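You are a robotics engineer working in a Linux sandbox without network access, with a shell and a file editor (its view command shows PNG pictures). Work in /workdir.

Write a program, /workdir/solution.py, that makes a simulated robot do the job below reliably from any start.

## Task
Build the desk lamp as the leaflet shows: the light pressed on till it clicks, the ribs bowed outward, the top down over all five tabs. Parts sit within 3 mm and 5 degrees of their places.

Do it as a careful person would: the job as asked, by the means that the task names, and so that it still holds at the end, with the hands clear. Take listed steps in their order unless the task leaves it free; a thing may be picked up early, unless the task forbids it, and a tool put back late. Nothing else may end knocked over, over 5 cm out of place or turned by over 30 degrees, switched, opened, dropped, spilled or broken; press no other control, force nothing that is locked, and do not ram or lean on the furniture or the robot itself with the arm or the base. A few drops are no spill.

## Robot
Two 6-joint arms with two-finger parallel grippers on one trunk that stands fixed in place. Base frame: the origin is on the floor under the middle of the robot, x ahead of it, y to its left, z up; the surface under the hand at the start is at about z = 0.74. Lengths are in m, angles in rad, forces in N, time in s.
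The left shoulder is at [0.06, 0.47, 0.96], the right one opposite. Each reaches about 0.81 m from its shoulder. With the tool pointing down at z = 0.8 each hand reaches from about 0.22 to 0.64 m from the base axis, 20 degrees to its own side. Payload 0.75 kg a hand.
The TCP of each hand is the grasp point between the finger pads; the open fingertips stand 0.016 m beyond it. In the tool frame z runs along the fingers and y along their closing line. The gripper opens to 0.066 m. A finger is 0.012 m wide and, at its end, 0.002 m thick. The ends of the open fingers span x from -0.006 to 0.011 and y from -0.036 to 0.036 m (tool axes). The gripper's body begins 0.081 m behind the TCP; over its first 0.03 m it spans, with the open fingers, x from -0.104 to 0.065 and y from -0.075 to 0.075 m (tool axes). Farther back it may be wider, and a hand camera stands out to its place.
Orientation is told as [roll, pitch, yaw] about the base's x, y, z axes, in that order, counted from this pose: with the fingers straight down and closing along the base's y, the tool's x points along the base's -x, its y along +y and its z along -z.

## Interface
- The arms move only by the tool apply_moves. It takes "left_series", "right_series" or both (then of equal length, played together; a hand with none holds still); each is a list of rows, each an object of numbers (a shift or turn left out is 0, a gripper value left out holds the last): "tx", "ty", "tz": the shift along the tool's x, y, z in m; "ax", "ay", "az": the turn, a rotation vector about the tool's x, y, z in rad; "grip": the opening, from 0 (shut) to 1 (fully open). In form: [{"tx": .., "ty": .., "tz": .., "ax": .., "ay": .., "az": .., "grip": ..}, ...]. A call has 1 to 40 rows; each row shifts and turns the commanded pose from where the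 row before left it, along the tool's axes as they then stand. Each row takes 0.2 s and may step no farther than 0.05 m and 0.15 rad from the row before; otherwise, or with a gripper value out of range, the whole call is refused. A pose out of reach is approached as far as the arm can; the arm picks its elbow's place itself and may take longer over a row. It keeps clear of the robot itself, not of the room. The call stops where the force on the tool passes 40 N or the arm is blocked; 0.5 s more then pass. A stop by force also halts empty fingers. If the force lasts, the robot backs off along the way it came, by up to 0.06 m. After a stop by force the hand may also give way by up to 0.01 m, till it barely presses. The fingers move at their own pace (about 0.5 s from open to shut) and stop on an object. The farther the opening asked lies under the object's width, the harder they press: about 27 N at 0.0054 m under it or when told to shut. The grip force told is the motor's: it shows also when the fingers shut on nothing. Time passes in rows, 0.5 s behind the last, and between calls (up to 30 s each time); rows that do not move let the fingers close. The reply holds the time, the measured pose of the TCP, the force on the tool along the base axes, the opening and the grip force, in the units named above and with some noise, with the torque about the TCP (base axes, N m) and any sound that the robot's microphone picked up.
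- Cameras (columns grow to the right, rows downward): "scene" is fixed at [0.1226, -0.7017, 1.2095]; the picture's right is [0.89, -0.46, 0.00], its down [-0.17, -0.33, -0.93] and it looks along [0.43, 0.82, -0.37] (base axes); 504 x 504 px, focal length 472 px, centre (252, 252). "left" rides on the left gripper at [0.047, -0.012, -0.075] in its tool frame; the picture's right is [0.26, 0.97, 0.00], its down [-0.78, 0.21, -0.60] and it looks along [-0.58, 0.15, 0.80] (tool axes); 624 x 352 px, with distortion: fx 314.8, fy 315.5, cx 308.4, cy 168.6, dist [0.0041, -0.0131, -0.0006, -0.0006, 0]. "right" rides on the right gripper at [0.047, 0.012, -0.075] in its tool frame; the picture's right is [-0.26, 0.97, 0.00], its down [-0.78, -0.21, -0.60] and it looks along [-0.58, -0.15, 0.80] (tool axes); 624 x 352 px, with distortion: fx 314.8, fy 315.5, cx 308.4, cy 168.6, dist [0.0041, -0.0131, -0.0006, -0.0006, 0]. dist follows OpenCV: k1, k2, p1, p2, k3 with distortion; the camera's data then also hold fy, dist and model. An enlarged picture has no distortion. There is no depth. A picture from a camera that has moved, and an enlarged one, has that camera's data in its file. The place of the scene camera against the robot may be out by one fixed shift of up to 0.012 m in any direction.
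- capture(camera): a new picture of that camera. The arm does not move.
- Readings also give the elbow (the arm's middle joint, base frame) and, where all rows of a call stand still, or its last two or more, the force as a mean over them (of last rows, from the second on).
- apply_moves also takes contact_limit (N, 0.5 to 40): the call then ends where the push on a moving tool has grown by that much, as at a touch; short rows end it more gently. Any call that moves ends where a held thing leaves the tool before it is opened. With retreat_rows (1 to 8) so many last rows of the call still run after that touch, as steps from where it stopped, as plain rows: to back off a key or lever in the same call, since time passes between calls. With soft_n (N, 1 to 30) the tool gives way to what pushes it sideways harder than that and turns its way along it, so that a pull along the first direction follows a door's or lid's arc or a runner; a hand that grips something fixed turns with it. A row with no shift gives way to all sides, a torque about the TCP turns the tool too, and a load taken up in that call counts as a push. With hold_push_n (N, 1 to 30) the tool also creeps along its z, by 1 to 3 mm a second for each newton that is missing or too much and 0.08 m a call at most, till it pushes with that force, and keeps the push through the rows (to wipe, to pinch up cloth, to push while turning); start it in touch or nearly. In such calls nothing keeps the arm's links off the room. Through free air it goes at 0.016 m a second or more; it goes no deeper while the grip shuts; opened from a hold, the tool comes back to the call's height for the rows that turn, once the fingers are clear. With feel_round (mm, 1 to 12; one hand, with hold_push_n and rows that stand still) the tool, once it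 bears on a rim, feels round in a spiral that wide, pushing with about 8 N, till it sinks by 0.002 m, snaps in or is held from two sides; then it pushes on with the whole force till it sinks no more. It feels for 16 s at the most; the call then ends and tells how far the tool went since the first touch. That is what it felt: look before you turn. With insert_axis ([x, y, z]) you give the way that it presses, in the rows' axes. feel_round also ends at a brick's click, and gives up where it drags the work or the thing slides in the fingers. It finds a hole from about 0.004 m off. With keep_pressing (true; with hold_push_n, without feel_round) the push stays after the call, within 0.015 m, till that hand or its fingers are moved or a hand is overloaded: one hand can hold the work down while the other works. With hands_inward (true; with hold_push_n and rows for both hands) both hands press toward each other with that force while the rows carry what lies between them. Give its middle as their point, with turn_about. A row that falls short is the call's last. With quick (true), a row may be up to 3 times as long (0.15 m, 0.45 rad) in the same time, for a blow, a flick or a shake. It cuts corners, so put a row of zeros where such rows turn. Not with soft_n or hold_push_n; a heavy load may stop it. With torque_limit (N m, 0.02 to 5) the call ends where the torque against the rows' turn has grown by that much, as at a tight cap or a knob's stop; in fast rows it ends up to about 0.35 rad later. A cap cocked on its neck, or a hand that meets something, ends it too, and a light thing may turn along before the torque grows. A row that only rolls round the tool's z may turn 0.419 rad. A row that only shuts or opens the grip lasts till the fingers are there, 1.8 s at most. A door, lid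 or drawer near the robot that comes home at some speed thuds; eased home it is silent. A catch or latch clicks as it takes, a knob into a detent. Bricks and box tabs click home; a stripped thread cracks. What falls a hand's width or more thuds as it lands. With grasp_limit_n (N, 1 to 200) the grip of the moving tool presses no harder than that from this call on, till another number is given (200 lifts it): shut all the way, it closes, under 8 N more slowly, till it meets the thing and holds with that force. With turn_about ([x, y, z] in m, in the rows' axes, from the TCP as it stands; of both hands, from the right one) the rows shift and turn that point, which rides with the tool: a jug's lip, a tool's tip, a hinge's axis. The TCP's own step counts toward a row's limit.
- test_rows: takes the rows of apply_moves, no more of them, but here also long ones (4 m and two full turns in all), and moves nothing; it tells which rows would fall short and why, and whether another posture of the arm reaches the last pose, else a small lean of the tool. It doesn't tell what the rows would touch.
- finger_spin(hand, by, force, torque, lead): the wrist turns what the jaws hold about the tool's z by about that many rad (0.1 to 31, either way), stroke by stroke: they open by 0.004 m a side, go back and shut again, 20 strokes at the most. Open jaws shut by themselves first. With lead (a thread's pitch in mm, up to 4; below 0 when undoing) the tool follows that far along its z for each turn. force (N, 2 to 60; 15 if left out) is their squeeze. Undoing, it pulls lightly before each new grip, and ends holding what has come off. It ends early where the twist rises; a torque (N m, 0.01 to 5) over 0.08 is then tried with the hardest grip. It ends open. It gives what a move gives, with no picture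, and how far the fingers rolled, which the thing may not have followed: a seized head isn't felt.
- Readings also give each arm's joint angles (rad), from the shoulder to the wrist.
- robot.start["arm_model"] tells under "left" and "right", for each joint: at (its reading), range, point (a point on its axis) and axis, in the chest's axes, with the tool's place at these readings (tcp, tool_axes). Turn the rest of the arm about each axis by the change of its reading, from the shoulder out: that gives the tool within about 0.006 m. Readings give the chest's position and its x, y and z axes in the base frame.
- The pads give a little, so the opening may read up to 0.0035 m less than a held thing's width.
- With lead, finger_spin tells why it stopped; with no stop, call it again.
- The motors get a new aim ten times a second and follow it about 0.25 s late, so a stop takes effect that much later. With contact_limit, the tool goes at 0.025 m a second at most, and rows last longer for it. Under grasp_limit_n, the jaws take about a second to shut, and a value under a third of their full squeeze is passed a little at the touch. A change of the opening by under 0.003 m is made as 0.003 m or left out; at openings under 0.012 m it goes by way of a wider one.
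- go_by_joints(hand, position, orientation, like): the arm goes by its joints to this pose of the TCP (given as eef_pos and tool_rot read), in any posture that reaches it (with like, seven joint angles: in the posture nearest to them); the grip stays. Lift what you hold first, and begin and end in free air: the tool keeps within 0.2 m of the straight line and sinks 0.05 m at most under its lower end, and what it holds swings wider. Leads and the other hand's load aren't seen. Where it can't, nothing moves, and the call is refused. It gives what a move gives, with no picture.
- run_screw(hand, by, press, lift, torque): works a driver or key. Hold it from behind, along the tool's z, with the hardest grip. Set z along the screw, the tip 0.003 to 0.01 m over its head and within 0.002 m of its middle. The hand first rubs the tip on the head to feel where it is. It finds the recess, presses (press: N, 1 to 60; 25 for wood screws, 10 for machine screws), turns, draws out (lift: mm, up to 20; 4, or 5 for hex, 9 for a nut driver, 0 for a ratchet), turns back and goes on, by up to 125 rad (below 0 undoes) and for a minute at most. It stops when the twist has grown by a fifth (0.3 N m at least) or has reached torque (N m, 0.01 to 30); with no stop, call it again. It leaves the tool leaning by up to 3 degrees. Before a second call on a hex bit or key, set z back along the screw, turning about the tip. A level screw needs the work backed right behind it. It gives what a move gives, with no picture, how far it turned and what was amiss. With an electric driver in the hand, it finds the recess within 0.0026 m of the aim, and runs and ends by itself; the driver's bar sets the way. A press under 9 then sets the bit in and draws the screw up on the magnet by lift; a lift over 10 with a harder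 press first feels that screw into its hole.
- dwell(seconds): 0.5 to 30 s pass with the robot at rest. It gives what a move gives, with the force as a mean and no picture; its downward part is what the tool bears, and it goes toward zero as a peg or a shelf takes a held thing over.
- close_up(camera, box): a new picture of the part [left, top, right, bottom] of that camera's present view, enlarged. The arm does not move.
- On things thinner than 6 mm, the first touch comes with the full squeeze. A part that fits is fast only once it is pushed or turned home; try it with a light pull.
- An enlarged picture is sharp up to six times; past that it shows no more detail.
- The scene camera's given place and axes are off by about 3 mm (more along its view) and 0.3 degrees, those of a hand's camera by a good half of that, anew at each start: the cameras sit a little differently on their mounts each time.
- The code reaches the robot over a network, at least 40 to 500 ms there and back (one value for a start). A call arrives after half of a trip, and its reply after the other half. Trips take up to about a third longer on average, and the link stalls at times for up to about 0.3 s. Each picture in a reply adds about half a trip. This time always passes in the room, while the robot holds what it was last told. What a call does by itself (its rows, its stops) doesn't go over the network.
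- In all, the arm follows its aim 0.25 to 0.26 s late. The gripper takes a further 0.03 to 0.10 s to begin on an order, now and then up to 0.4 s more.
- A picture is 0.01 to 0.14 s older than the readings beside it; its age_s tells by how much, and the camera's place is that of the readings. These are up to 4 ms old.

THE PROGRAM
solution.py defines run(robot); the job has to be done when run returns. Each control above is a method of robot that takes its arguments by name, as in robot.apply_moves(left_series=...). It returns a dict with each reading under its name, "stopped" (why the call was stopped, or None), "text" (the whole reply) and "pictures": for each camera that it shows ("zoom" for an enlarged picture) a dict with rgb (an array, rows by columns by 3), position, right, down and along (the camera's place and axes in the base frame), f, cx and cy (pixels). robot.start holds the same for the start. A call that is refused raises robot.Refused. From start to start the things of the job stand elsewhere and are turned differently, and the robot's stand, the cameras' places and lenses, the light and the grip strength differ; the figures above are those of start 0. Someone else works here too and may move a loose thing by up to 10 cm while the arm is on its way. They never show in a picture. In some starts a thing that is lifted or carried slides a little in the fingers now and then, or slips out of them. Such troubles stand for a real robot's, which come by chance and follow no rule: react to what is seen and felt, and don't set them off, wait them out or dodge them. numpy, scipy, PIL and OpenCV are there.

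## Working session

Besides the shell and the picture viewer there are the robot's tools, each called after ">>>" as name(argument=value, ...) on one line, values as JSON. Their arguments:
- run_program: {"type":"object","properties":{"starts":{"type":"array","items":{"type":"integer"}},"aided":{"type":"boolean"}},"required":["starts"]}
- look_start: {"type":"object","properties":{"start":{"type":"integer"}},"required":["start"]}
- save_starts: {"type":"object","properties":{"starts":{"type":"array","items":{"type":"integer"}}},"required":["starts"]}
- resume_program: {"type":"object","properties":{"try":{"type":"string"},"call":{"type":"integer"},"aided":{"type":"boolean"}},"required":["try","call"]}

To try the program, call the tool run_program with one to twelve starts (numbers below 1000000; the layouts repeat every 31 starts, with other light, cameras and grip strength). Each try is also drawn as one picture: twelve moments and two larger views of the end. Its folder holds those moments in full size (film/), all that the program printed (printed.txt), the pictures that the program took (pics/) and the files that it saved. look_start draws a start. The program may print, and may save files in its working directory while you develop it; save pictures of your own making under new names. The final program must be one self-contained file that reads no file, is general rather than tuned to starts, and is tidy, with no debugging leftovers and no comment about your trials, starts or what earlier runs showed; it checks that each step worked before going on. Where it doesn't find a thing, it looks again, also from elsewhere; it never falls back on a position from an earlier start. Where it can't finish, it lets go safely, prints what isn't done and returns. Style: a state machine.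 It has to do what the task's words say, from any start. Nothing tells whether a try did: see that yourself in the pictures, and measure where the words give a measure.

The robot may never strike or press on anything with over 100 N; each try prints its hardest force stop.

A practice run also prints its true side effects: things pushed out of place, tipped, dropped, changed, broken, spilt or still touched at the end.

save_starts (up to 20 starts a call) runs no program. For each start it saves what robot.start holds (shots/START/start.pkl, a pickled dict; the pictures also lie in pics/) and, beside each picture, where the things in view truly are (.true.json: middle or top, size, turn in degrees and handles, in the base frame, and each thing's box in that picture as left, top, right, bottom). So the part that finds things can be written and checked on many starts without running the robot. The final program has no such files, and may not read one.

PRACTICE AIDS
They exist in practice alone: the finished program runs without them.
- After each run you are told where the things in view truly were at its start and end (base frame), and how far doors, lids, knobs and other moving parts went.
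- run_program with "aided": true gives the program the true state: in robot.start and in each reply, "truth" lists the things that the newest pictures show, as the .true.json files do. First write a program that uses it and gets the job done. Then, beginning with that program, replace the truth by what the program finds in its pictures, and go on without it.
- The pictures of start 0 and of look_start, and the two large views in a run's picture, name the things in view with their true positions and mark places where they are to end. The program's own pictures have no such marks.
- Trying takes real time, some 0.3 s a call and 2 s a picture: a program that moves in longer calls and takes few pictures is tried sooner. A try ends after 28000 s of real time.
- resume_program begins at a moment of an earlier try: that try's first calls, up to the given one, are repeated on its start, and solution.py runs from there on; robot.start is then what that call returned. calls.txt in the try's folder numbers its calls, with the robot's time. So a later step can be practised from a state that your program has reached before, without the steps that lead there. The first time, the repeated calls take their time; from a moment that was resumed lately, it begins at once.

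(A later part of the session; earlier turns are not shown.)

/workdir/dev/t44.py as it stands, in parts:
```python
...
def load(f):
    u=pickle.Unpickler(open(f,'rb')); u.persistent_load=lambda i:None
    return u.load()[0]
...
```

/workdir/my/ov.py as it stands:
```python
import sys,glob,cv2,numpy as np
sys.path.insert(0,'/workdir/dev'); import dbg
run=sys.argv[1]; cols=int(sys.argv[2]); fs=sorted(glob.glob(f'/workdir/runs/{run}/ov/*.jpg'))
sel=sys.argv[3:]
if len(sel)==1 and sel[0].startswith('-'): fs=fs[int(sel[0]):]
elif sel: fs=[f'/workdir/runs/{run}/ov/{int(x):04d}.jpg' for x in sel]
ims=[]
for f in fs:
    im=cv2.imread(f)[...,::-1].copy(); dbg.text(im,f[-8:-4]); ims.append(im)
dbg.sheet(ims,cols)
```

```bash
cd /workdir/dev; cat p3_arm.py
```

```text
from p2_vision import *  # DBG


# ---------------------------------------------------------------- the arms

class Calibration:
    """Where the hands truly are at given joint readings. Each arm's zero errors, its give under
    load and its camera's seat are learnt from pictures of the lamp base, which lies level."""

    SPREAD = np.r_[np.full(6, 0.03), np.full(3, 0.03), np.full(3, 0.4 * MM), np.full(3, 0.003)]
    NOISE = np.r_[np.full(3, 0.7 * MM), np.full(3, 0.004)]
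    AT_ODDS = 25.0

    def __init__(self, mounts):
        self.mounts = mounts
        self.values = {side: np.zeros(len(self.SPREAD)) for side in mounts}
        self.places, self.sightings, self.cost = [], [], 0.0

    def error(self, side, q):
        error = self.values[side][:6].copy()
        error[[1, 2, 4]] += self.values[side][6:9] * levers(q)[[1, 2, 4]]
        return error

    def tool(self, side, q):
        return forward(SHOULDER[side], q + self.error(side, q))

    def camera(self, side, q):
        return self.tool(side, q) @ motion(self.values[side][9:]) @ self.mounts[side]

    def joints(self, side, T, near=None):
        """The joint readings at which the tool truly stands at T."""
        q = backward(SHOULDER[side], T, near)
        return q - self.error(side, q - self.error(side, q))

    def base_moved(self):
        if self.places and self.places[-1] is not None:
            self.places.append(None)

    def learn(self, side, q, seen):
        """Takes in the base's pose as this arm's camera saw it; returns its pose on the table.
        A sighting that is at odds with those before it means that the base has been moved."""
        base = self.camera(side, q) @ seen
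        fresh = not self.places or self.places[-1] is None
        if fresh:
            self.places[-1:] = [np.r_[base[:2, 3], yaw_of(base)]]
        turns = round((self.places[-1][2] - yaw_of(base)) / FIFTH)
        self.sightings.append((side, q, seen @ flat_pose(0, 0, 0, turns * FIFTH), len(self.places) - 1))
        n = len(self.SPREAD)

        def misses(x):
            self.values = {"left": x[:n], "right": x[n:2 * n]}
            self.places = list(x[2 * n:].reshape(-1, 3))
            rows = [difference(self.place(k), self.camera(side_, q_) @ seen_) / self.NOISE
                    for side_, q_, seen_, k in self.sightings]
            return np.concatenate([x[:2 * n] / np.tile(self.SPREAD, 2)] + rows)

        start = np.concatenate([self.values["left"], self.values["right"]] + self.places)
        solved = least_squares(misses, start, x_scale=0.01, loss="soft_l1", f_scale=3.0, ftol=1e-3, max_nfev=8)
        self.rise = solved.cost - self.cost  # DBG
        if solved.cost > self.cost + self.AT_ODDS and not fresh:
            misses(start)
            self.sightings.pop()
            self.base_moved()
            return self.learn(side, q, seen)
        misses(solved.x)
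        self.cost = solved.cost
        return self.place(-1)

    def looks(self, side, here=False):
        """How often this arm has seen the base: in all, or where it stands now."""
        return sum(seer == side and (not here or k == len(self.places) - 1) for seer, _, _, k in self.sightings)

    def place(self, k):
        x, y, yaw = self.places[k]
        return flat_pose(x, y, BASE.level, yaw)


def read_pose(reply, side):
    return pose(Rotation.from_euler("xyz", reply[side + "_tool_rot"]).as_matrix() @ DOWNWARD, reply[side + "_eef_pos"])


def camera_mount(start, side):
    """Where a hand's camera sits on the tool, set right by where it sees the fingertips."""
    data = start["pictures"][side]
    view = View(data, inverse(read_pose(start, side)) @ camera_pose(data), USUAL_MAT)
    view.hidden[:] = False
    fingers = finger_edges(np.copysign(Arm.OPENING / 2, view.pose[1, 3]))
    tool, share, _ = fit(view, fingers, np.eye(4), np.repeat([2 * MM, 0.002], 3), 5 * MM)
    return inverse(tool) @ view.pose if share > 0.6 else view.pose


def eased(n):
    """n fractions of a way that begin and end gently."""
    steps = np.minimum(1, np.minimum(np.arange(1, n + 1) / 2, np.arange(n, 0, -1) / 3))
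    return np.cumsum(steps) / steps.sum()


class Arm:
    """Moves one hand to true poses, making up for the sag and the friction of its soft joints."""

    SAG = np.array([0.0, 0.05, 0.03, 0.0, 0.0, 0.0])
    FRICTION = np.array([0.0045, 0.013, 0.0105, 0.005, 0.006, 0.008])
    STIFFNESS = np.array([95.0, 165.0, 245.0, 48.0, 79.0, 15.0])
    SHAKE = (1.3, -1.15, 1.0, -0.85, 0.7, -0.55, 0.0)
    OPENING = 0.066

    def __init__(self, robot, side, calibration):
        self.robot, self.side, self.calibration = robot, side, calibration
        self.shoulder = SHOULDER[side]
        self.take(robot.start)
        self.command, self.goal = read_pose(robot.start, side), self.q
        self.trim, self.adrift = np.zeros(6), True
        self.lens = {key: value for key, value in robot.start["pictures"][side].items() if key != "rgb"}
        self.mat = USUAL_MAT

    def take(self, reply):
        """Takes in a reply; the finely told position of the tool sharpens the coarsely told angles."""
        self.reply, self.width = reply, reply[self.side + "_grip_width"]
        q = np.delete(reply[self.side + "_joint angles"], 2) * JOINT_SIGNS[self.side]
        near, told = forward(self.shoulder, q), read_pose(reply, self.side)
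        weights = np.repeat([20.0, 1.0], 3)
        miss = np.r_[told[:3, 3] - near[:3, 3], rotvec(told[:3, :3] @ near[:3, :3].T)] * weights
        system = np.vstack([jacobian(self.shoulder, q, near[:3, 3]) * weights[:, None], np.eye(6)])
        self.q = q + np.linalg.lstsq(system, np.r_[miss, np.zeros(6)], rcond=None)[0]

    @property
    def tool(self):
        return self.calibration.tool(self.side, self.q)

    def aim(self, q):
        """The joint command that leaves the arm at q."""
        return q - self.SAG * levers(q) + self.trim

    def give(self, force, point):
        """How far the joint commands must lead for the tool to push with this force at this point."""
        return jacobian(self.shoulder, self.q, point)[:3].T @ force / self.STIFFNESS

    @property  # DBG
    def force(self):  # DBG
        return np.array(self.reply.get(self.side + "_mean force", self.reply[self.side + "_wrist_force"]))  # DBG
    # DBG
    def send(self, commands, opening=None, **options):
        """Plays joint commands, one for each row; returns why the call stopped, if it did."""
        rows = []
        for command in commands:
            for target in between(self.command, forward(self.shoulder, command), 0.048, 0.145):
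                rows.append(dict(zip(("tx", "ty", "tz", "ax", "ay", "az"), difference(self.command, target).tolist())))
                self.command = target
        if opening is not None:
            rows[0]["grip"] = min(1.0, opening / self.OPENING)
        return self.play(rows, **options)

    def play(self, rows, **options):
        for k in range(0, len(rows), 40):
            self.take(self.robot.apply_moves(**{self.side + "_series": rows[k:k + 40]}, **options))
            stop = self.halted()
            if stop:
                return stop
        return None

    def halted(self):
        """Why the last call stopped short, if it did; the arm then goes on from where it stands."""
        stop = self.reply["stopped"] or ("out of reach" if "out of reach" in self.reply["text"] else None)
        if stop:
            self.adrift, self.goal = True, self.q
            self.command = forward(self.shoulder, self.aim(self.q))
        return stop

    def insist(self, stop):
        if stop:
            raise Trouble(f"the {self.side} arm fell short: {stop}")

    def swing(self, q):
        """Goes by the joints, through free air; the robot's command then agrees with the one kept here."""
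        command = forward(self.shoulder, self.aim(q))
        angles = Rotation.from_matrix(command[:3, :3] @ DOWNWARD).as_euler("xyz")
        like = np.insert(self.aim(q) * JOINT_SIGNS[self.side], 2, 0.0)
        self.take(self.robot.go_by_joints(hand=self.side, position=command[:3, 3].tolist(),
                                          orientation=angles.tolist(), like=like.tolist()))
        self.goal, self.command, self.adrift = q, command, False
        self.insist(self.halted())

    def anchor(self):
        if self.adrift:
            self.swing(self.goal)

    @property
    def target(self):
        return self.calibration.tool(self.side, self.goal)

    def leg(self, q, B, speed, spin=0.0):
        """Joint readings along the straight line from q to B, with this further turn about the upright."""
        A, way = self.calibration.tool(self.side, q), [q]
        shift, turn = B[:3, 3] - A[:3, 3], rotvec(B[:3, :3] @ A[:3, :3].T)
        for s in eased(int(max(norm(shift) / (0.2 * speed), norm(turn + spin * UP) / 0.125)) + 3):
            T = pose(rot_z(spin * s) @ rot(turn * s) @ A[:3, :3], A[:3, 3] + s * shift)
            way.append(self.calibration.joints(self.side, T, way[-1]))
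        return np.array(way)

    def way(self, targets, speed):
        """Joint readings along straight lines through the targets; the hand never rolls through its stop."""
        way = self.goal[None]
        for B in targets:
            leg = self.leg(way[-1], B, speed)
            jump = max(np.diff(leg[:, 5]), key=abs)
            if abs(jump) > 1.7 * np.pi:
                leg = self.leg(way[-1], B, speed, -np.copysign(2 * np.pi, jump))
            way = np.vstack([way, leg[1:]])
        return way

    def glide(self, *targets, speed=0.17, opening=None, **options):
        """Moves through the targets; returns why it stopped short, if it did."""
        way = self.way(targets, speed)
        drag = self.FRICTION * np.tanh(np.diff(way, axis=0) / 0.0003)
        commands = [self.aim(q) + d for q, d in zip(way[1:], drag)]
        self.goal = way[-1]
        return self.send(commands + [commands[-1], self.aim(self.goal)], opening, **options)

    def move(self, *targets, **options):
        self.insist(self.glide(*targets, **options))

    def go(self, T):
        """Moves through free air: straight, or by the joints where the wrist would have to whirl."""
        if abs(self.way([T], 0.1)[:, 4]).min() > 0.12:
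            self.move(T)
        else:
            self.swing(self.calibration.joints(self.side, T, self.goal))

    def creep(self, targets, speed=0.05):
        """Goes on through targets that lie in a line; each step makes up for what the one before missed."""
        trim = self.trim
        try:
            for T in targets:
                self.move(T, speed=speed)
                self.robot.note("   creep", self.side, difference(T, self.tool)[:3] / MM)  # DBG
                self.trim = self.trim + np.clip(self.goal - self.q, -0.01, 0.01)
        finally:
            self.trim = trim

    def settle(self, T, within=1.0 * MM, tries=3):
        """Shakes the joints into the middle of their friction till the tool stands at T."""
        self.goal = self.calibration.joints(self.side, T, self.goal)
        for _ in range(tries):
            self.insist(self.send([self.aim(self.goal) + size * self.FRICTION for size in self.SHAKE]))
            self.trim += 0.5 * np.clip(self.goal - self.q, -0.01, 0.01) * (self.SAG > 0)
            miss = difference(T, self.tool)
            self.robot.note("   settle", self.side, miss[:3] / MM, miss[3:] / DEG, "trim", self.trim * 1000)  # DBG
            if norm(miss[:2]) < within and abs(miss[2]) < 2 * within and norm(miss[3:]) < 6 * within:
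                break

    def relax(self):
        """Stops pressing: the command goes to where the arm stands."""
        self.goal = self.q
        self.send([self.aim(self.q)] * 2)

    def grip(self, opening, force=None):
        options = {} if force is None else {"grasp_limit_n": force}
        self.play([{"grip": min(1.0, opening / self.OPENING)}], **options)
        return self.width

    def look(self, centre=None, radius=None):
        """A picture of the hand's camera: all of it, or enlarged around a ball."""
        if centre is None:
            data = self.robot.capture(camera=self.side)["pictures"][self.side]
        else:
            x, y, z = carry(inverse(self.calibration.camera(self.side, self.q)), centre)
            f, size = self.lens["f"], np.array([624, 352])
            half = np.clip(f * radius * norm([x, y, z]) / z ** 2, 30, 175) * size / size[1]
            middle = np.clip([self.lens["cx"] + f * x / z, self.lens["cy"] + f * y / z], half, size - half)
            box = np.r_[middle - half, middle + half].round().astype(int).tolist()
            data = self.robot.close_up(camera=self.side, box=box)["pictures"]["zoom"]
        mat = mat_colour(data["rgb"])
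        self.mat = self.mat if mat is None else mat
        view = View(data, self.calibration.camera(self.side, self.q), self.mat)
        view.side, view.q = self.side, self.q
        self.robot.keep(view, data)  # DBG
        return view


class Load:
    """A part that a hand has taken: where it stood, and how it sits in the fingers."""

    def __init__(self, arm, name, origin, hull):
        self.arm, self.name, self.origin, self.hull = arm, name, origin, hull
        self.held, self.width = inverse(arm.tool) @ origin, arm.width

    @property
    def pose(self):
        return self.arm.tool @ self.held

    def slipped(self):
        return self.arm.width < 0.5 * self.width or "left the tool" in (self.arm.reply["stopped"] or "")

    def check(self):
        if self.slipped():
            raise Trouble(f"the {self.name} slipped out of the fingers")
```

```bash
cd /workdir; python3 my/ov.py 059_start96 2 353 386 391 415 420 451
```

```text
(no output)
```

View /workdir/my/m1.png

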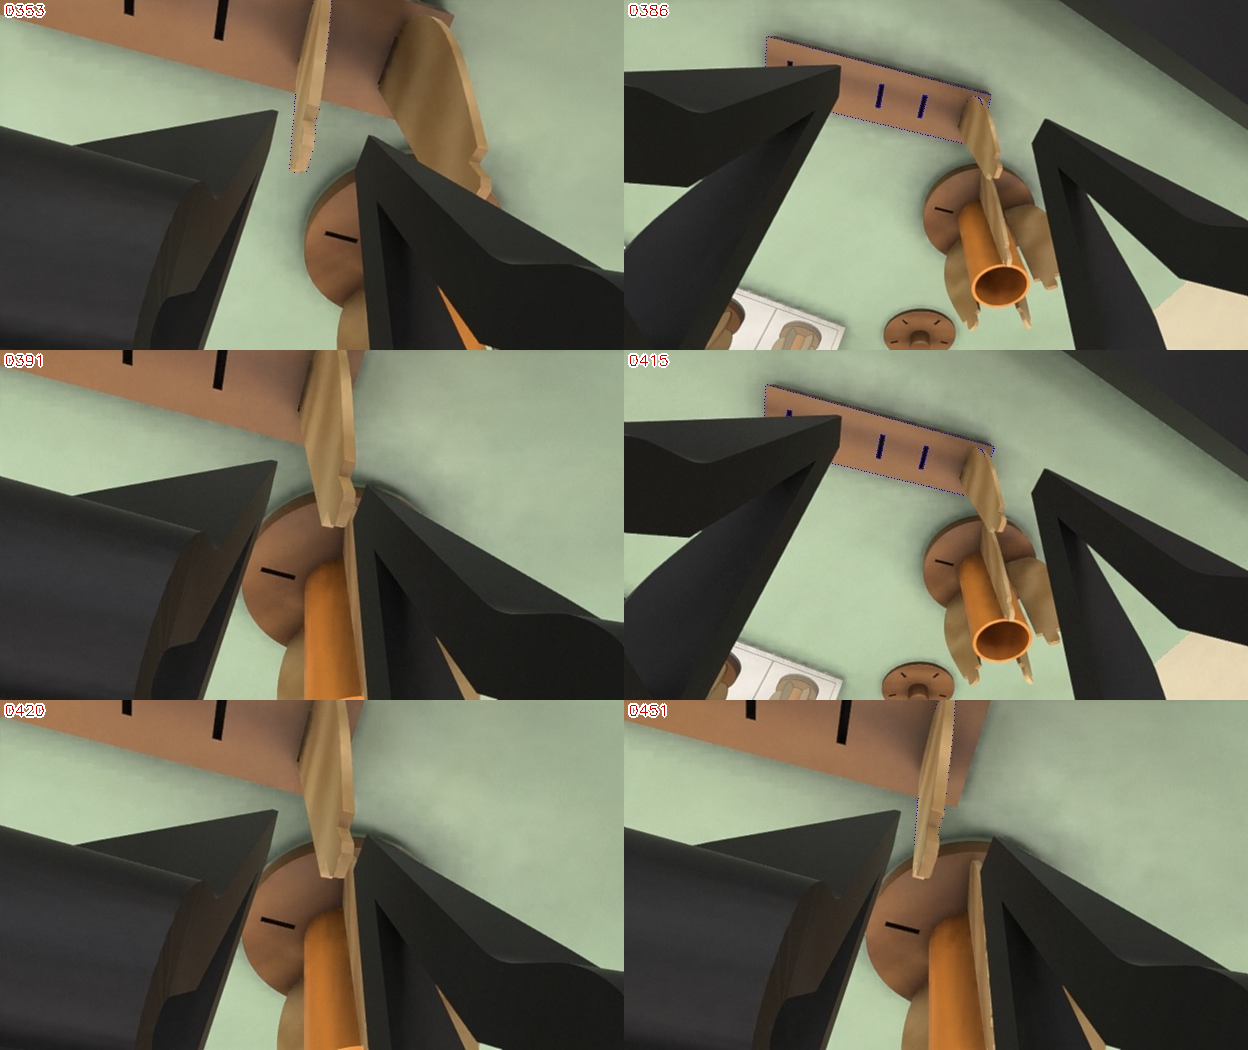

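```bash
cd /workdir; python3 my/ov.py 059_start96 2 192 233 254 287 318 348 323 293
```

```text
(no output)
```

View /workdir/my/m1.png

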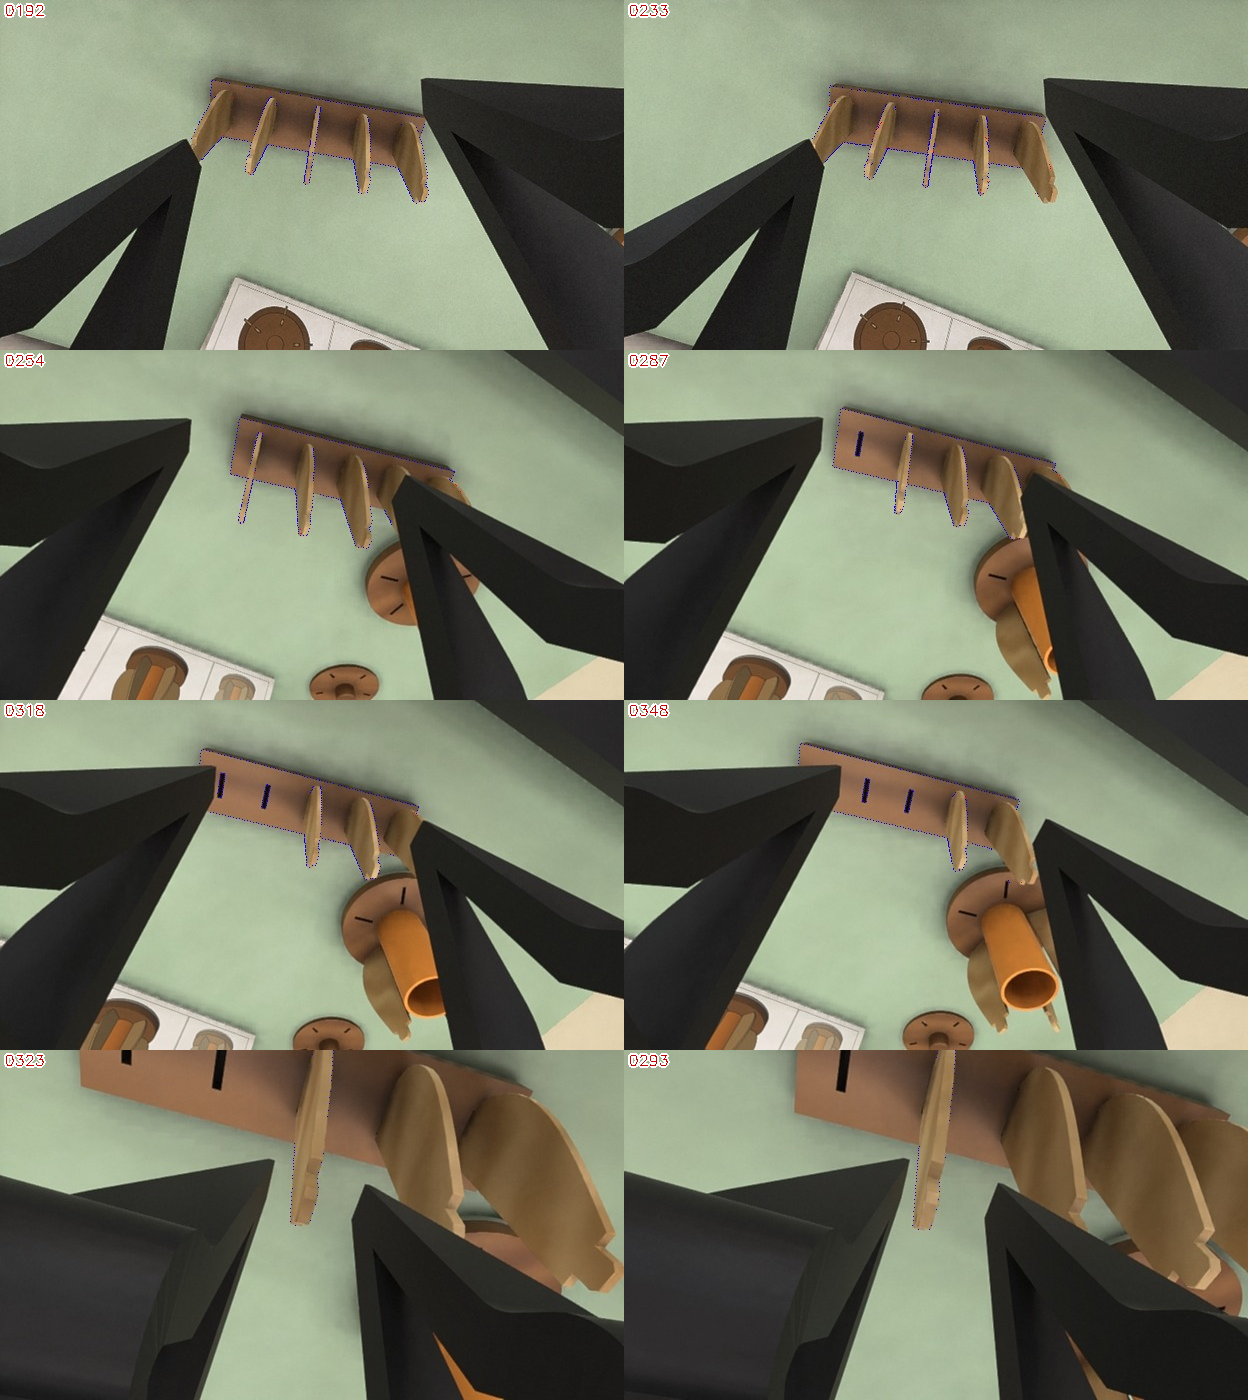

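```bash
cd /workdir/dev; cat harness.py | head -120; python3 - <<'E'
import pickle,numpy as np
np.set_printoptions(precision=4,suppress=True,linewidth=200)
L=pickle.load(open('/workdir/runs/059_start96/log.pkl','rb'))
print(type(L),len(L)); 
e=L[200]; print(type(e), e.keys() if hasattr(e,'keys') else [type(x) for x in e])
E
```

```text
"""Development-only wrapper: notes, overlays, logs and checkpoints."""
import pickle, io, os, time, traceback, numpy as np, cv2
class Dev:
    def __init__(s,robot):
        s._r=robot; s.start=robot.start; s.Refused=robot.Refused; s.log=[]; s.n=0; s.view=None; s.views=[]; s.t=robot.start.get('time_s',0)
        s.f=open('notes.txt','w'); os.makedirs('ov',exist_ok=True); s.truth=robot.start.get('truth'); s.t0=time.time(); s.tag=''
    def note(s,*a):
        def fm(x):
            if isinstance(x,np.ndarray): return '['+' '.join('%.1f'%v if abs(x).max()>=1.5 else '%.3f'%v if abs(x).max()<1.5 and len(x)<4 and False else '%.2f'%v for v in x.ravel())+']'
            if isinstance(x,(float,np.floating)): return '%.3f'%x if abs(x)<2 else '%.1f'%x
            return str(x)
        print('%d|%.0f'%(s.n,s.t),*[fm(x) for x in a],file=s.f,flush=True)
    def flush(s):
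        if s.view is not None:
            import dbg
            im=dbg.overlay(s.view); cv2.imwrite('ov/%04d.jpg'%s.view.n,im[...,::-1],[1,92]); s.view=None
    def keep(s,view,data):
        s.flush(); view.n=s.n; s.view=view
        np.save('ov/%04d.npy'%s.n,data['rgb'])
        s.views.append(dict({k:v for k,v in data.items() if k!='rgb'},n=s.n,pose=view.pose,q=view.q,side=view.side,truth=s.truth,tag=s.tag,mat=(data['rgb'][0,0]+4.0)/view.colour[0,0]-4))
    def true(s,name):
        return [t for t in (s.truth or []) if t['name']==name]
    def __getattr__(s,name):
        if name.startswith('__'): raise AttributeError(name)
        f=getattr(s._r,name)
        def call(**k):
            s.n+=1
            try: r=f(**k)
            except s.Refused as e: s.note('REFUSED',name,e); raise
            s.t=r.get('time_s',s.t)
            if r.get('truth') is not None and r.get('pictures'): s.truth=r['truth']
            s.log.append((s.n,name,k,{a:b for a,b in r.items() if a!='pictures'},s.tag))
            extra=[l for l in r.get('text','').split('\n') if l and not l.startswith(('left_','right_','time_s','chest','left joints','right joints','The left joints','The right joints')) and 'joints allow a turn' not in l and not l.startswith(('stops so far','stopped in'))] if name not in('capture','close_up') else []
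            if extra or r.get('stopped'): s.note('  >>',r.get('stopped'),'|',' / '.join(extra)[:400])
            return r
        return call
    def checkpoint(s,job,name):
        s.tag=name; s.note('==',name,'real %.0f'%(time.time()-s.t0))
        p=pickle.Pickler(open('ck_%04d_%s.pkl'%(s.n,name),'wb')); p.persistent_id=lambda o:'robot' if o is s else None
        p.dump((job,name,s.n))
    def restore(s,file):
        u=pickle.Unpickler(open(file,'rb')); u.persistent_load=lambda i:s
        job,name,s.n=u.load()
        if not hasattr(job,'unchecked'): job.unchecked=None
        import p2_vision as V
        job.parts={"base": V.BASE, "light": V.PUCK, "tube": V.TUBE, "top": V.TOP, "block": V.block_with(job.seats)}
        return job,name
    def save(s):
        s.flush(); pickle.dump((s.log,s.views),open('log.pkl','wb'))
def main(robot,Job):
    import json
    cfg=json.load(open('/workdir/dev/cfg.json')); dev=Dev(robot); dev.cfg=cfg
    try:
        if robot.start['time_s']>1:
            best=None
            for f in cfg['resume'].values():
                job,name=dev.restore(f)
                d=sum(np.linalg.norm(np.subtract(a.reply[k+'_eef_pos'],robot.start[k+'_eef_pos'])) for k,a in job.arms.items())
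                if best is None or d<best[0]: best=d,f
            job,name=dev.restore(best[1]); dev.note('resumed',best,os.getcwd())
            if cfg.get('x'):
                import importlib; importlib.import_module(cfg['x']).experiment(job)
            else: job.run(getattr(job,cfg.get('state') or name))
        else:
            job=Job(dev); job.run(job.survey)
    except SystemExit: pass
    except Exception as e: traceback.print_exc(file=dev.f); print("CRASH",repr(e))
    finally: dev.save()
def views(run):
    from p2_vision import View
    log,vs=pickle.load(open(f'/workdir/runs/{run}/log.pkl','rb')); return log,{v['n']:dict(v,run=run) for v in vs}
def view(d):
    from p2_vision import View
    v=View(dict(d,rgb=np.load(f"/workdir/runs/{d['run']}/ov/{d['n']:04d}.npy")),d['pose'],d['mat']); v.q=d['q']; v.side=d['side']; return v
<class 'tuple'> 2Traceback (most recent call last):
  File "<stdin>", line 5, in <module>
IndexError: tuple index out of range
```

```bash
cd /workdir; python3 my/ov.py 059_start96 2 195 197 199 236 238 240
```

```text
(no output)
```

View /workdir/my/m1.png

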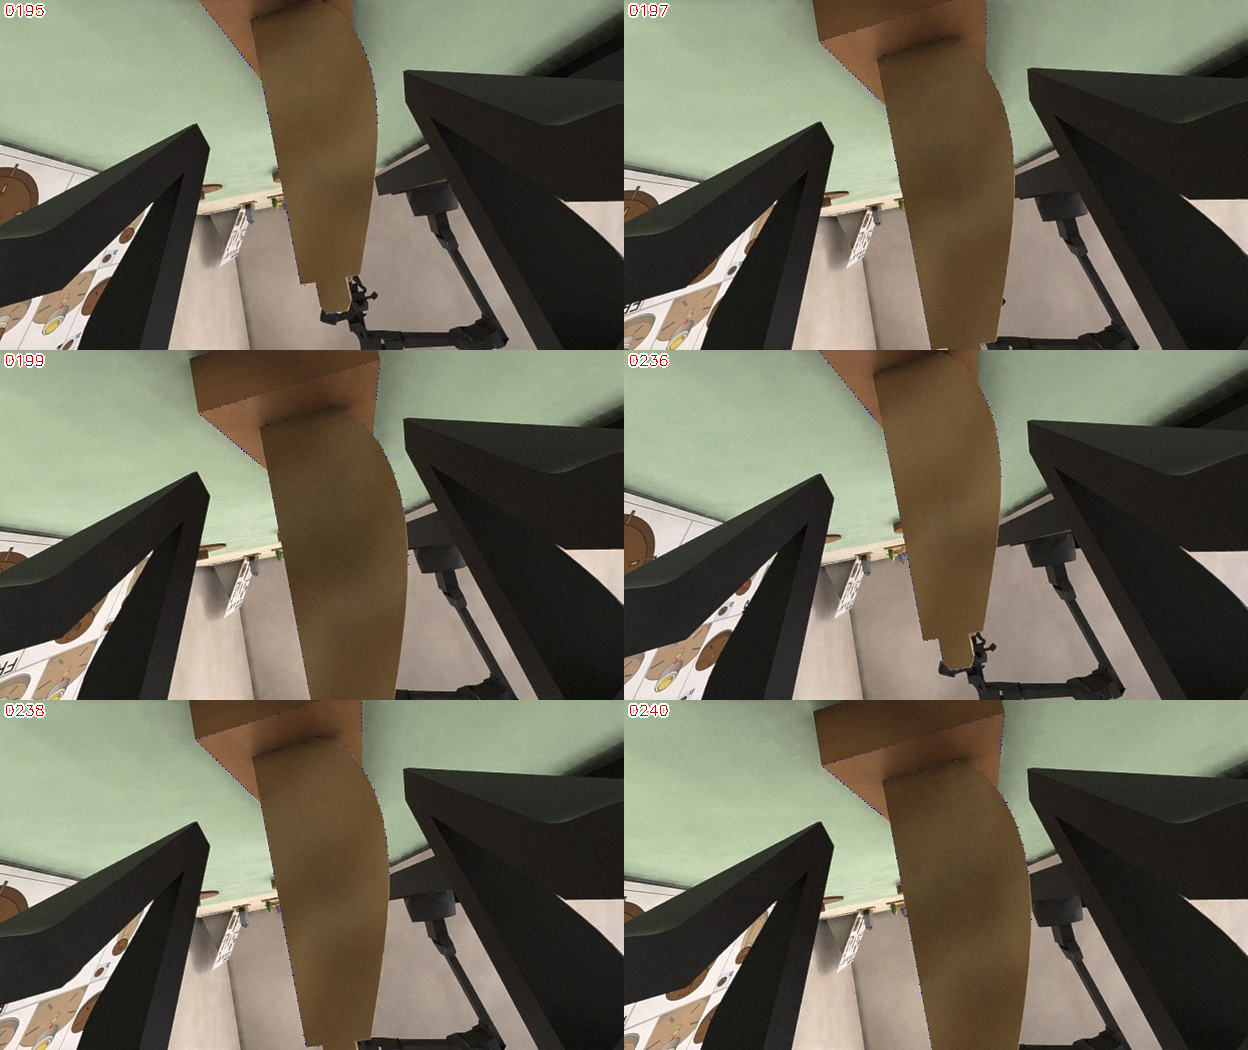

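```bash
cd /workdir/dev; python3 - <<'E'
import pickle,numpy as np
np.set_printoptions(precision=4,suppress=True,linewidth=200)
L,V=pickle.load(open('/workdir/runs/059_start96/log.pkl','rb'))
for n,name,k,r,tag in L:
    if (195<=n<=208 or 239<=n<=246) and name!='close_up':
        print(n,name,len(k.get('right_series',[])),np.array(r['right_eef_pos']),np.array(r['right_tool_rot']),np.array(r['right_wrist_force']),np.array(r['right_moment']),r['right_grip_width'],r['right_gripper_force'],[l for l in r['text'].split('\n') if 'sound' in l or 'hear' in l])
E
cat p1_core.py | sed -n 1,400p | grep -n "BLOCK\|block\|RIB" | head -40
```

```text
196 apply_moves 7 [ 0.4417 -0.3365  0.8032] [-0.052 -0.763  1.848] [-1.1 -0.9 -0.9] [-0.05 -0.03  0.02] 0.066 0.0 []
198 apply_moves 6 [ 0.4425 -0.3304  0.7913] [-0.056 -0.772  1.848] [-2.   0.7  0.2] [-0.01 -0.07 -0.03] 0.066 0.0 []
200 apply_moves 6 [ 0.4403 -0.3263  0.7807] [-0.061 -0.763  1.855] [-1.2 -0.4 -0.8] [-0.02 -0.05 -0.01] 0.066 0.1 []
201 apply_moves 5 [ 0.4431 -0.3213  0.7725] [-0.064 -0.773  1.845] [ 1.5 -0.3  3.3] [0.01 0.2  0.06] 0.066 0.0 []
202 apply_moves 6 [ 0.4471 -0.3143  0.7724] [-0.089 -0.782  1.86 ] [ 0.9  0.1 14.7] [-0.01  0.54 -0.04] 0.066 0.0 []
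203 apply_moves 1 [ 0.4448 -0.3143  0.7723] [-0.087 -0.779  1.869] [ 0.1  0.2 14.9] [0.11 0.06 0.04] 0.0 23.0 []
204 apply_moves 0 [ 0.445  -0.3143  0.7723] [-0.089 -0.777  1.871] [-0.8  0.6 14.8] [0.15 0.1  0.03] 0.0 23.0 []
205 apply_moves 2 [ 0.4452 -0.3141  0.7727] [-0.092 -0.778  1.873] [0.3 0.  1.4] [ 0.03 -0.05  0.  ] 0.0 22.4 []
206 apply_moves 1 [ 0.4453 -0.3141  0.7728] [-0.092 -0.778  1.873] [-0.1  0.3  1.7] [-0.01  0.02  0.04] 0.018 0.0 []
207 apply_moves 6 [ 0.4502 -0.3427  0.7984] [-0.087 -0.773  1.869] [-0.8  0.3 -0.5] [ 0.   -0.02 -0.03] 0.018 0.1 []
208 apply_moves 10 [ 0.452  -0.3428  0.9795] [-0.089 -0.768  1.859] [1.2 0.  0.8] [-0.08 -0.01  0.01] 0.018 0.0 []
239 apply_moves 6 [ 0.4569 -0.3221  0.7899] [-0.054 -0.766  1.889] [-0.9 -0.2  0.2] [-0.03  0.   -0.02] 0.066 0.0 []
241 apply_moves 6 [ 0.4568 -0.3194  0.7801] [-0.059 -0.768  1.889] [ 0.4 -0.3 -0.5] [0.02 0.   0.02] 0.066 0.0 []
242 apply_moves 5 [ 0.4569 -0.3144  0.7731] [-0.073 -0.768  1.902] [ 0.   0.1 -0.6] [ 0.   -0.01 -0.07] 0.066 0.1 []
243 apply_moves 6 [ 0.4543 -0.3106  0.7568] [-0.063 -0.766  1.89 ] [ 0.3 -0.3 -1.5] [-0.02 -0.05 -0.03] 0.066 0.0 []
244 apply_moves 1 [ 0.4536 -0.3105  0.7567] [-0.06  -0.766  1.886] [ 2.2 -0.1 -0.4] [ 0.16 -0.07 -0.06] 0.0595 28.9 []
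245 apply_moves 26 [ 0.3577 -0.0235  0.7584] [-0.084 -0.768  1.897] [1.2 0.3 0.4] [-0.16  0.05 -0.02] 0.0595 29.2 []
246 apply_moves 2 [ 0.3577 -0.0236  0.7584] [-0.084 -0.768  1.899] [-0.4  0.  -0.6] [ 0.    0.07 -0.03] 0.0595 29.4 []
```

```bash
cd /workdir/dev; grep -l "layouts.pkl" *.py; ls -lt *.py | head -30; wc -l $(grep -l "layouts.pkl" *.py)
```

```text
t6.py
t9.py
-rw-r--r-- 1 agent agent 93303 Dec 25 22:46 built.py
-rw-r--r-- 1 agent agent  1361 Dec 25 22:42 t56.py
-rw-r--r-- 1 agent agent 41649 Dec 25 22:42 p5_job.py
-rw-r--r-- 1 agent agent 24003 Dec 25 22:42 p2_vision.py
-rw-r--r-- 1 agent agent  1710 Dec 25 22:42 e66.py
-rw-r--r-- 1 agent agent 23246 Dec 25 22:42 p2_old.py
-rw-r--r-- 1 agent agent   772 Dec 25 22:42 t55.py
-rw-r--r-- 1 agent agent  1389 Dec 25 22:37 t54b.py
-rw-r--r-- 1 agent agent  1291 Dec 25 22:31 t54.py
-rw-r--r-- 1 agent agent  1112 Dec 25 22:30 t53.py
-rw-r--r-- 1 agent agent   759 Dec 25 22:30 t52.py
-rw-r--r-- 1 agent agent   868 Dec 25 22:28 e65.py
-rw-r--r-- 1 agent agent  4291 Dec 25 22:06 harness.py
-rw-r--r-- 1 agent agent  2633 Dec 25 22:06 e64.py
-rw-r--r-- 1 agent agent  2050 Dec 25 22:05 e63.py
-rw-r--r-- 1 agent agent 13619 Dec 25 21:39 p3_arm.py
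-rw-r--r-- 1 agent agent  1962 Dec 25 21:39 e62.py
-rw-r--r-- 1 agent agent  1707 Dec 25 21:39 lint.py
-rw-r--r-- 1 agent agent   703 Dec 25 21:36 x60.py
-rw-r--r-- 1 agent agent  1017 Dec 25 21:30 t51.py
-rw-r--r-- 1 agent agent  2135 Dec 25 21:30 e61.py
-rw-r--r-- 1 agent agent  5118 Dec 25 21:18 e60.py
-rw-r--r-- 1 agent agent   365 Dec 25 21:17 t50.py
-rw-r--r-- 1 agent agent   601 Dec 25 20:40 t44.py
-rw-r--r-- 1 agent agent  1168 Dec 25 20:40 e55.py
-rw-r--r-- 1 agent agent   754 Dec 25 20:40 t43.py
-rw-r--r-- 1 agent agent   803 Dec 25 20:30 t42.py
-rw-r--r-- 1 agent agent 10864 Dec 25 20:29 p4_plan.py
-rw-r--r-- 1 agent agent   854 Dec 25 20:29 t41.py
-rw-r--r-- 1 agent agent  8701 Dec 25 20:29 e54.py
  32 t6.py
  57 t9.py
  89 total
```

```bash
cd /workdir/dev; cat t9.py; cat t6.py | head -12; python3 - <<'E'
import pickle
L=pickle.load(open('layouts.pkl','rb')); print(type(L),len(L)); print(L[0] if not isinstance(L,dict) else list(L.items())[0])
E
```

```text
"""dry run of the planning on all layouts, with noise"""
import sys; sys.path.insert(0,'/workdir/dev')
from p5_job import *
import pickle,time
np.set_printoptions(suppress=True,linewidth=200,precision=2)
L=pickle.load(open('/workdir/dev/layouts.pkl','rb'))
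N={'base':'lamp base','top':'lamp top','light':'puck light','tube':'shade tube','block':'slotted block'}
class R:
    cfg={}; Refused=KeyError
    def note(s,*a): pass
    def checkpoint(s,*a): pass
class A:
    def __init__(s,side): s.side=side; s.tool=s.target=np.eye(4); s.width=0
    def move(s,T,**k): s.tool=s.target=T
class C:
    def looks(s,*a,**k): return 5
    def base_moved(s): pass
class Dry(Job):
    def __init__(s,th,rng,noise,moved=None):
        s.robot=R(); s.arms={k:A(k) for k in SHOULDER}; s.left,s.right=s.arms.values(); s.calibration=C()
        s.seats=list(range(5)); s.ribs=[]; s.parts={"base": BASE, "light": PUCK, "tube": TUBE, "top": TOP, "block": block_with(s.seats)}
        s.fitted=[]; s.load=None; s.block_home=None; s.site=None; s.troubles=0; s.out=[]; s.rng=rng; s.noise=noise
        s.at={n:flat_pose(*(th[N[n]]['centre'][:2]+rng.normal(0,noise,2)),p.level,np.radians(th[N[n]]['yaw']-90)) for n,p in s.parts.items()}
        if moved:
            for _ in range(100):
                a=rng.uniform(0,7); T=shifted(s.at[moved],rng.uniform(0.05,0.1)*np.array([np.cos(a),np.sin(a),0]))
                if gap(posts(s.parts[moved],T),s.obstacles(moved))>0.01 and 0.25<T[0,3]-s.parts[moved].radius and T[0,3]+s.parts[moved].radius<0.70: s.at[moved]=T; break
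            s.out.append(f'{moved}@{s.at[moved][:2,3]}')
    def jig(s,T): return T@flat_pose(*s.rng.normal(0,s.noise,2),0,s.rng.normal(0,s.noise*8))
    def take(s,arm,name,turn,lean,by=None): s.out.append(f'{name}:{arm.side[0]}({turn},{lean})'); arm.tool=s.at[name]; return s.at[name]
    def leave(s,*a): s.load=None
    def put_down(s,place): s.at[s.load.name]=s.jig(place); s.out[-1]+='>'; s.load=None
    def study_base(s): s.at['base']=s.jig(s.at['base']); return s.decide
    def press_light(s): s.fitted.append(s.load.name); s.out.pop(); return s.decide
    set_round=press_light
    def look_at_block(s): return s.at['block']
    def slide_block(s,goal):
        if block_posture(s.at['block'],goal) is None: raise Trouble('posture')
        s.block_home=s.at['block'] if s.block_home is None else s.block_home
        s.at['block']=s.jig(goal); s.out.append('K'); return s.decide
    def take_rib(s): s.set_seats(s.seats[:-1]); s.ribs.append(yaw_of(s.free_slot())); return s.decide
    def finish(s):
        if s.block_away(): s.out.append('BLOCK AWAY')
        return None
if __name__=='__main__':
    noise=float(sys.argv[1]); moved=sys.argv[2] if len(sys.argv)>2 and sys.argv[2]!='-' else None; seed=int(sys.argv[3]) if len(sys.argv)>3 else 0
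    for k,th in L.items():
        if 'slotted block' not in th: continue
        t0=time.time(); j=None
        try:
            j=Dry(th,np.random.default_rng(k+100*seed),noise,moved); st=j.decide; n=0
            while st is not None and n<60: st=st(); n+=1
            if n>=60: j.out=j.out[:8]+['LOOP']
        except Trouble as e:
            if j is None: print(k,'FAIL',e); continue
            j.out.append(f'FAIL {e}')
        print(k,*j.out,'%.1f'%(time.time()-t0))
import sys; sys.path.insert(0,'/workdir/dev')
from p4_plan import *
import pickle, time
np.set_printoptions(suppress=True,linewidth=200,precision=2)
L=pickle.load(open('/workdir/dev/layouts.pkl','rb'))
for s,th in L.items():
    if 'slotted block' not in th: continue
    t0=time.time()
    P={'base':BASE,'light':PUCK,'tube':TUBE,'top':TOP,'block':block_with(range(5))}
    N={'base':'lamp base','top':'lamp top','light':'puck light','tube':'shade tube','block':'slotted block'}
    at={n:flat_pose(*th[N[n]]['centre'][:2],P[n].level,np.radians(th[N[n]]['yaw']-90)) for n in P}
    obs=lambda *but:np.vstack([posts(P[n],at[n]) for n in at if n not in but])
<class 'dict'> 31
(0, {'lamp base': {'name': 'lamp base', 'centre': [0.426, 0.095, 0.756], 'size': [0.144, 0.144, 0.033], 'yaw': -87.0, 'tilt': 0, 'foot_top_z': [0.74, 0.773], 'box': [164, 281, 236, 324]}, 'shade tube': {'name': 'shade tube', 'centre': [0.576, 0.069, 0.795], 'size': [0.056, 0.056, 0.111], 'yaw': -148.0, 'tilt': 0, 'foot_top_z': [0.74, 0.851], 'box': [257, 243, 285, 303]}, 'plywood rib': {'name': 'plywood rib', 'centre': [0.513, -0.091, 0.816], 'size': [0.046, 0.004, 0.143], 'yaw': 161.0, 'tilt': 0, 'foot_top_z': [0.744, 0.887], 'box': [273, 264, 300, 328]}, 'lamp top': {'name': 'lamp top', 'centre': [0.641, 0.318, 0.753], 'size': [0.12, 0.12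, 0.026], 'yaw': 76.0, 'tilt': 0, 'foot_top_z': [0.74, 0.766], 'box': [222, 241, 260, 261]}, 'puck light': {'name': 'puck light', 'centre': [0.574, 0.173, 0.753], 'size': [0.049, 0.049, 0.027], 'yaw': 45.0, 'tilt': 0, 'foot_top_z': [0.74, 0.767], 'box': [237, 266, 257, 283]}, 'slotted block': {'name': 'slotted block', 'centre': [0.491, -0.181, 0.75], 'size': [0.23, 0.06, 0.02], 'yaw': -109.0, 'tilt': 0, 'foot_top_z': [0.74, 0.76], 'box': [270, 325, 345, 422]}})
```

```bash
cd /workdir/dev; cat p1_core.py
```

```text
from itertools import chain, product

import cv2
import numpy as np
from scipy import ndimage
from scipy.optimize import least_squares
from scipy.spatial.transform import Rotation

MM = 0.001
DEG = np.pi / 180
UP = np.array([0.0, 0.0, 1.0])
DOWNWARD = np.diag([-1.0, 1.0, -1.0])
TABLE = 0.74


class Trouble(Exception):
    """A step did not work out; the state machine decides whether to try it again."""


# ---------------------------------------------------------------- poses

def rot(vector):
    return cv2.Rodrigues(np.asarray(vector, float))[0]


def rot_x(a):
    c, s = np.cos(a), np.sin(a)
    return np.array([[1, 0, 0], [0, c, -s], [0, s, c]])


def rot_y(a):
    c, s = np.cos(a), np.sin(a)
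    return np.array([[c, 0, s], [0, 1, 0], [-s, 0, c]])


def rot_z(a):
    c, s = np.cos(a), np.sin(a)
    return np.array([[c, -s, 0], [s, c, 0], [0, 0, 1]])


def rotvec(R):
    axis = np.array([R[2, 1] - R[1, 2], R[0, 2] - R[2, 0], R[1, 0] - R[0, 1]]) / 2
    cosine, sine = (np.trace(R) - 1) / 2, np.sqrt(axis @ axis)
    if cosine < -0.9:
        return Rotation.from_matrix(R).as_rotvec()
    return axis * (np.arctan2(sine, cosine) / sine if sine > 1e-9 else 1.0)


def pose(R=None, p=(0, 0, 0)):
    T = np.eye(4)
    if R is not None:
        T[:3, :3] = R
    T[:3, 3] = p
    return T


def flat_pose(x, y, z, yaw=0.0):
    return pose(rot_z(yaw), (x, y, z))


def inverse(T):
    return pose(T[:3, :3].T, -T[:3, :3].T @ T[:3, 3])


def carry(T, points):
    return np.asarray(points, float) @ T[:3, :3].T + T[:3, 3]


def motion(x):
    """The pose for a shift x[:3] and a rotation vector x[3:]."""
    return pose(rot(x[3:]), x[:3])


def difference(A, B):
    """Shift and rotation vector that lead from A to B, in A's axes."""
    D = inverse(A) @ B
    return np.r_[D[:3, 3], rotvec(D[:3, :3])]


def shifted(T, by):
    return pose(T[:3, :3], T[:3, 3] + by)


def yaw_of(T):
    return np.arctan2(T[1, 0], T[0, 0])


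def tilt_of(T):
    return np.arccos(np.clip(abs(T[2, 2]), 0, 1))


def wrap(angle, period=2 * np.pi):
    return (angle + period / 2) % period - period / 2


def norm(v):
    return np.linalg.norm(v, axis=-1)


def unit(v):
    return v / np.maximum(norm(v), 1e-12)[..., None]


def tool_axes(yaw, lean=0.0):
    """Fingers down with the camera looking along yaw; lean swings the fingers that way too."""
    return rot_z(yaw) @ rot_y(-lean) @ DOWNWARD


def between(A, B, step=0.02, turn=0.1):
    """Evenly spaced poses from A (left out) to B."""
    v, d = rotvec(A[:3, :3].T @ B[:3, :3]), B[:3, 3] - A[:3, 3]
    n = max(1, int(np.ceil(max(norm(d) / step, norm(v) / turn))))
    return [pose(A[:3, :3] @ rot(v * k / n), A[:3, 3] + d * k / n) for k in range(1, n + 1)]


def camera_pose(data):
    u, _, v = np.linalg.svd(np.c_[data["right"], data["down"], data["along"]])
    return pose(u @ v, data["position"])


# ---------------------------------------------------------------- arm geometry

SHOULDER = {"left": np.array([0.06, 0.47, 0.96]), "right": np.array([0.06, -0.47, 0.96])}
JOINT_SIGNS = {"left": np.array([-1, 1, 1, -1, 1, -1]), "right": np.ones(6)}
UPPER_ARM = np.array([0.06, 0.0, 0.3])
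FOREARM, HAND = 0.3, 0.2
WRIST_REACH = 0.595
JOINT_LOW = np.array([-3.0, -1.75, 0.1, -2.97, -1.75, -2.97])
JOINT_HIGH = np.array([3.0, 1.18, 3.0, 2.97, 2.14, 2.97])
HAND_CORNERS = np.array([(x, side * y, z) for x, y, z in ((65, 30, -80), (30, 76, -95), (-36, 76, -95), (-118, 22, -118))
                         for side in (-1, 1)]) * MM
BODY_FRONT, BODY_TOP = 0.185, 0.87      # the robot's own frame, behind the table


def forward(shoulder, q):
    upper = rot_z(q[0]) @ rot_y(q[1])
    fore = upper @ rot_y(q[2])
    hand = fore @ rot_z(q[3]) @ rot_y(q[4]) @ rot_z(q[5])
    return pose(hand, shoulder + upper @ UPPER_ARM + fore[:, 2] * FOREARM + hand[:, 2] * HAND)


def backward(shoulder, T, near=None):
    """Joint angles for a tool pose, elbow up; a wrist beyond reach gives the stretched arm.
    The wrist is bent downward, or else the way that comes nearer to the given angles."""
    w = T[:3, 3] - T[:3, 2] * HAND - shoulder
    length, kink = norm(UPPER_ARM), np.arctan2(UPPER_ARM[0], UPPER_ARM[2])
    bend = np.arccos(np.clip((w @ w - length ** 2 - FOREARM ** 2) / (2 * length * FOREARM), -1, 1))
    rise = np.arctan2(FOREARM * np.sin(bend), length + FOREARM * np.cos(bend))
    q = [np.arctan2(w[1], w[0]), np.arctan2(np.hypot(w[0], w[1]), w[2]) - rise - kink, bend + kink]
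    R = (rot_z(q[0]) @ rot_y(q[1] + q[2])).T @ T[:3, :3]
    q = np.array(q + [np.arctan2(R[1, 2], R[0, 2]), np.arccos(np.clip(R[2, 2], -1, 1)), np.arctan2(R[2, 1], -R[2, 0])])
    return flipped(q) if near is not None and np.cos(q[3] - near[3]) < 0 else q


def jacobian(shoulder, q, point):
    """How a point that rides with the tool shifts and turns for each joint's turn."""
    upper = rot_z(q[0]) @ rot_y(q[1])
    fore = upper @ rot_y(q[2])
    wrist = fore @ rot_z(q[3])
    axes = np.array([UP, upper[:, 1], upper[:, 1], fore[:, 2], wrist[:, 1], (wrist @ rot_y(q[4]))[:, 2]])
    elbow = shoulder + upper @ UPPER_ARM
    places = np.array([shoulder] * 2 + [elbow] + [elbow + fore[:, 2] * FOREARM] * 3)
    return np.c_[np.cross(axes, point - places), axes].T


def flipped(q):
    """The same tool pose with the wrist bent the other way."""
    return np.r_[q[:3], wrap(q[3] + np.pi), -q[4], wrap(q[5] + np.pi)]


def levers(q):
    """How far the weight beyond shoulder, elbow and wrist hangs out, as a measure of their load."""
    upper = UPPER_ARM[0] * np.cos(q[1]) + UPPER_ARM[2] * np.sin(q[1])
    fore = FOREARM * np.sin(q[1] + q[2])
    hand = 0.4 * HAND * (np.sin(q[1] + q[2]) * np.cos(q[4]) + np.cos(q[1] + q[2]) * np.sin(q[4]) * np.cos(q[3]))
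    return np.array([0.0, upper + 0.7 * (fore + hand), fore + hand, 0.0, hand, 0.0])


def reaches(side, *poses, spare=0.0, flip=False, bend=0.2):
    """Whether the arm can follow these poses, one close after the other, with its wrist bent one way."""
    q = None
    for T in poses:
        x, _, z = carry(T, HAND_CORNERS).T
        if ((x < BODY_FRONT + spare) & (z < BODY_TOP)).any():
            return False
        if norm(T[:3, 3] - T[:3, 2] * HAND - SHOULDER[side]) > WRIST_REACH - spare:
            return False
        before, q = q, backward(SHOULDER[side], T, q)
        if before is None and flip:
            q = flipped(q)
        jumps = before is not None and abs(q - before).max() > 1.0
        if jumps or abs(q[4]) < bend or (q < JOINT_LOW).any() or (q > JOINT_HIGH).any():
            return False
    return True


def bearing(side, point):
    """The direction from a shoulder to a point."""
    return np.arctan2(point[1] - SHOULDER[side][1], point[0] - SHOULDER[side][0])
```

```bash
cd /workdir/runs; grep -h "TROUBLE" 0{49,5[1-9]}_*/notes.txt | sed 's/^[0-9|]* !! TROUBLE //' | cut -c1-110 | sort | uniq -c | sort -rn | head -40
```

```text
      8 take_part the tube is not where it was
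      8 place_base there is no room for the base
      6 set_round the left arm fell short: stopped in row 5 (left hand): the held thing left the tool; the commanded p
      6 recover the left arm fell short: out of reach
      5 place_base the base is not where it was
      4 take_part the light is not where it was
      3 take_part the fingers missed the tube
      3 press_light the base is not where it was
      2 take_part the top is not where it was
      1 take_rib the rib is not where it was
      1 take_rib the left arm fell short: stopped in row 9 (left hand): the force on the tool passed its limit at 46 N
      1 take_part the left arm fell short: stopped in row 6 (left hand): the held thing left the tool; the commanded p
      1 set_round the left arm fell short: stopped in row 9 (left hand): the held thing left the tool; the commanded p
      1 set_round the left arm fell short: stopped in row 6 (left hand): the held thing left the tool; the commanded p
      1 right_tube the left arm fell short: out of reach
      1 place_base the left arm fell short: stopped in row 9 (left hand): the held thing left the tool; the commanded 
      1 place_base the left arm fell short: stopped in row 28 (left hand): the held thing left the tool; the commanded
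      1 place_base the left arm fell short: stopped in row 12 (left hand): the held thing left the tool; the commanded
      1 give_up the left arm fell short: out of reach
      1 fetch_block the fingers missed the block
      1 fetch_block it found no way there; nothing moved
```

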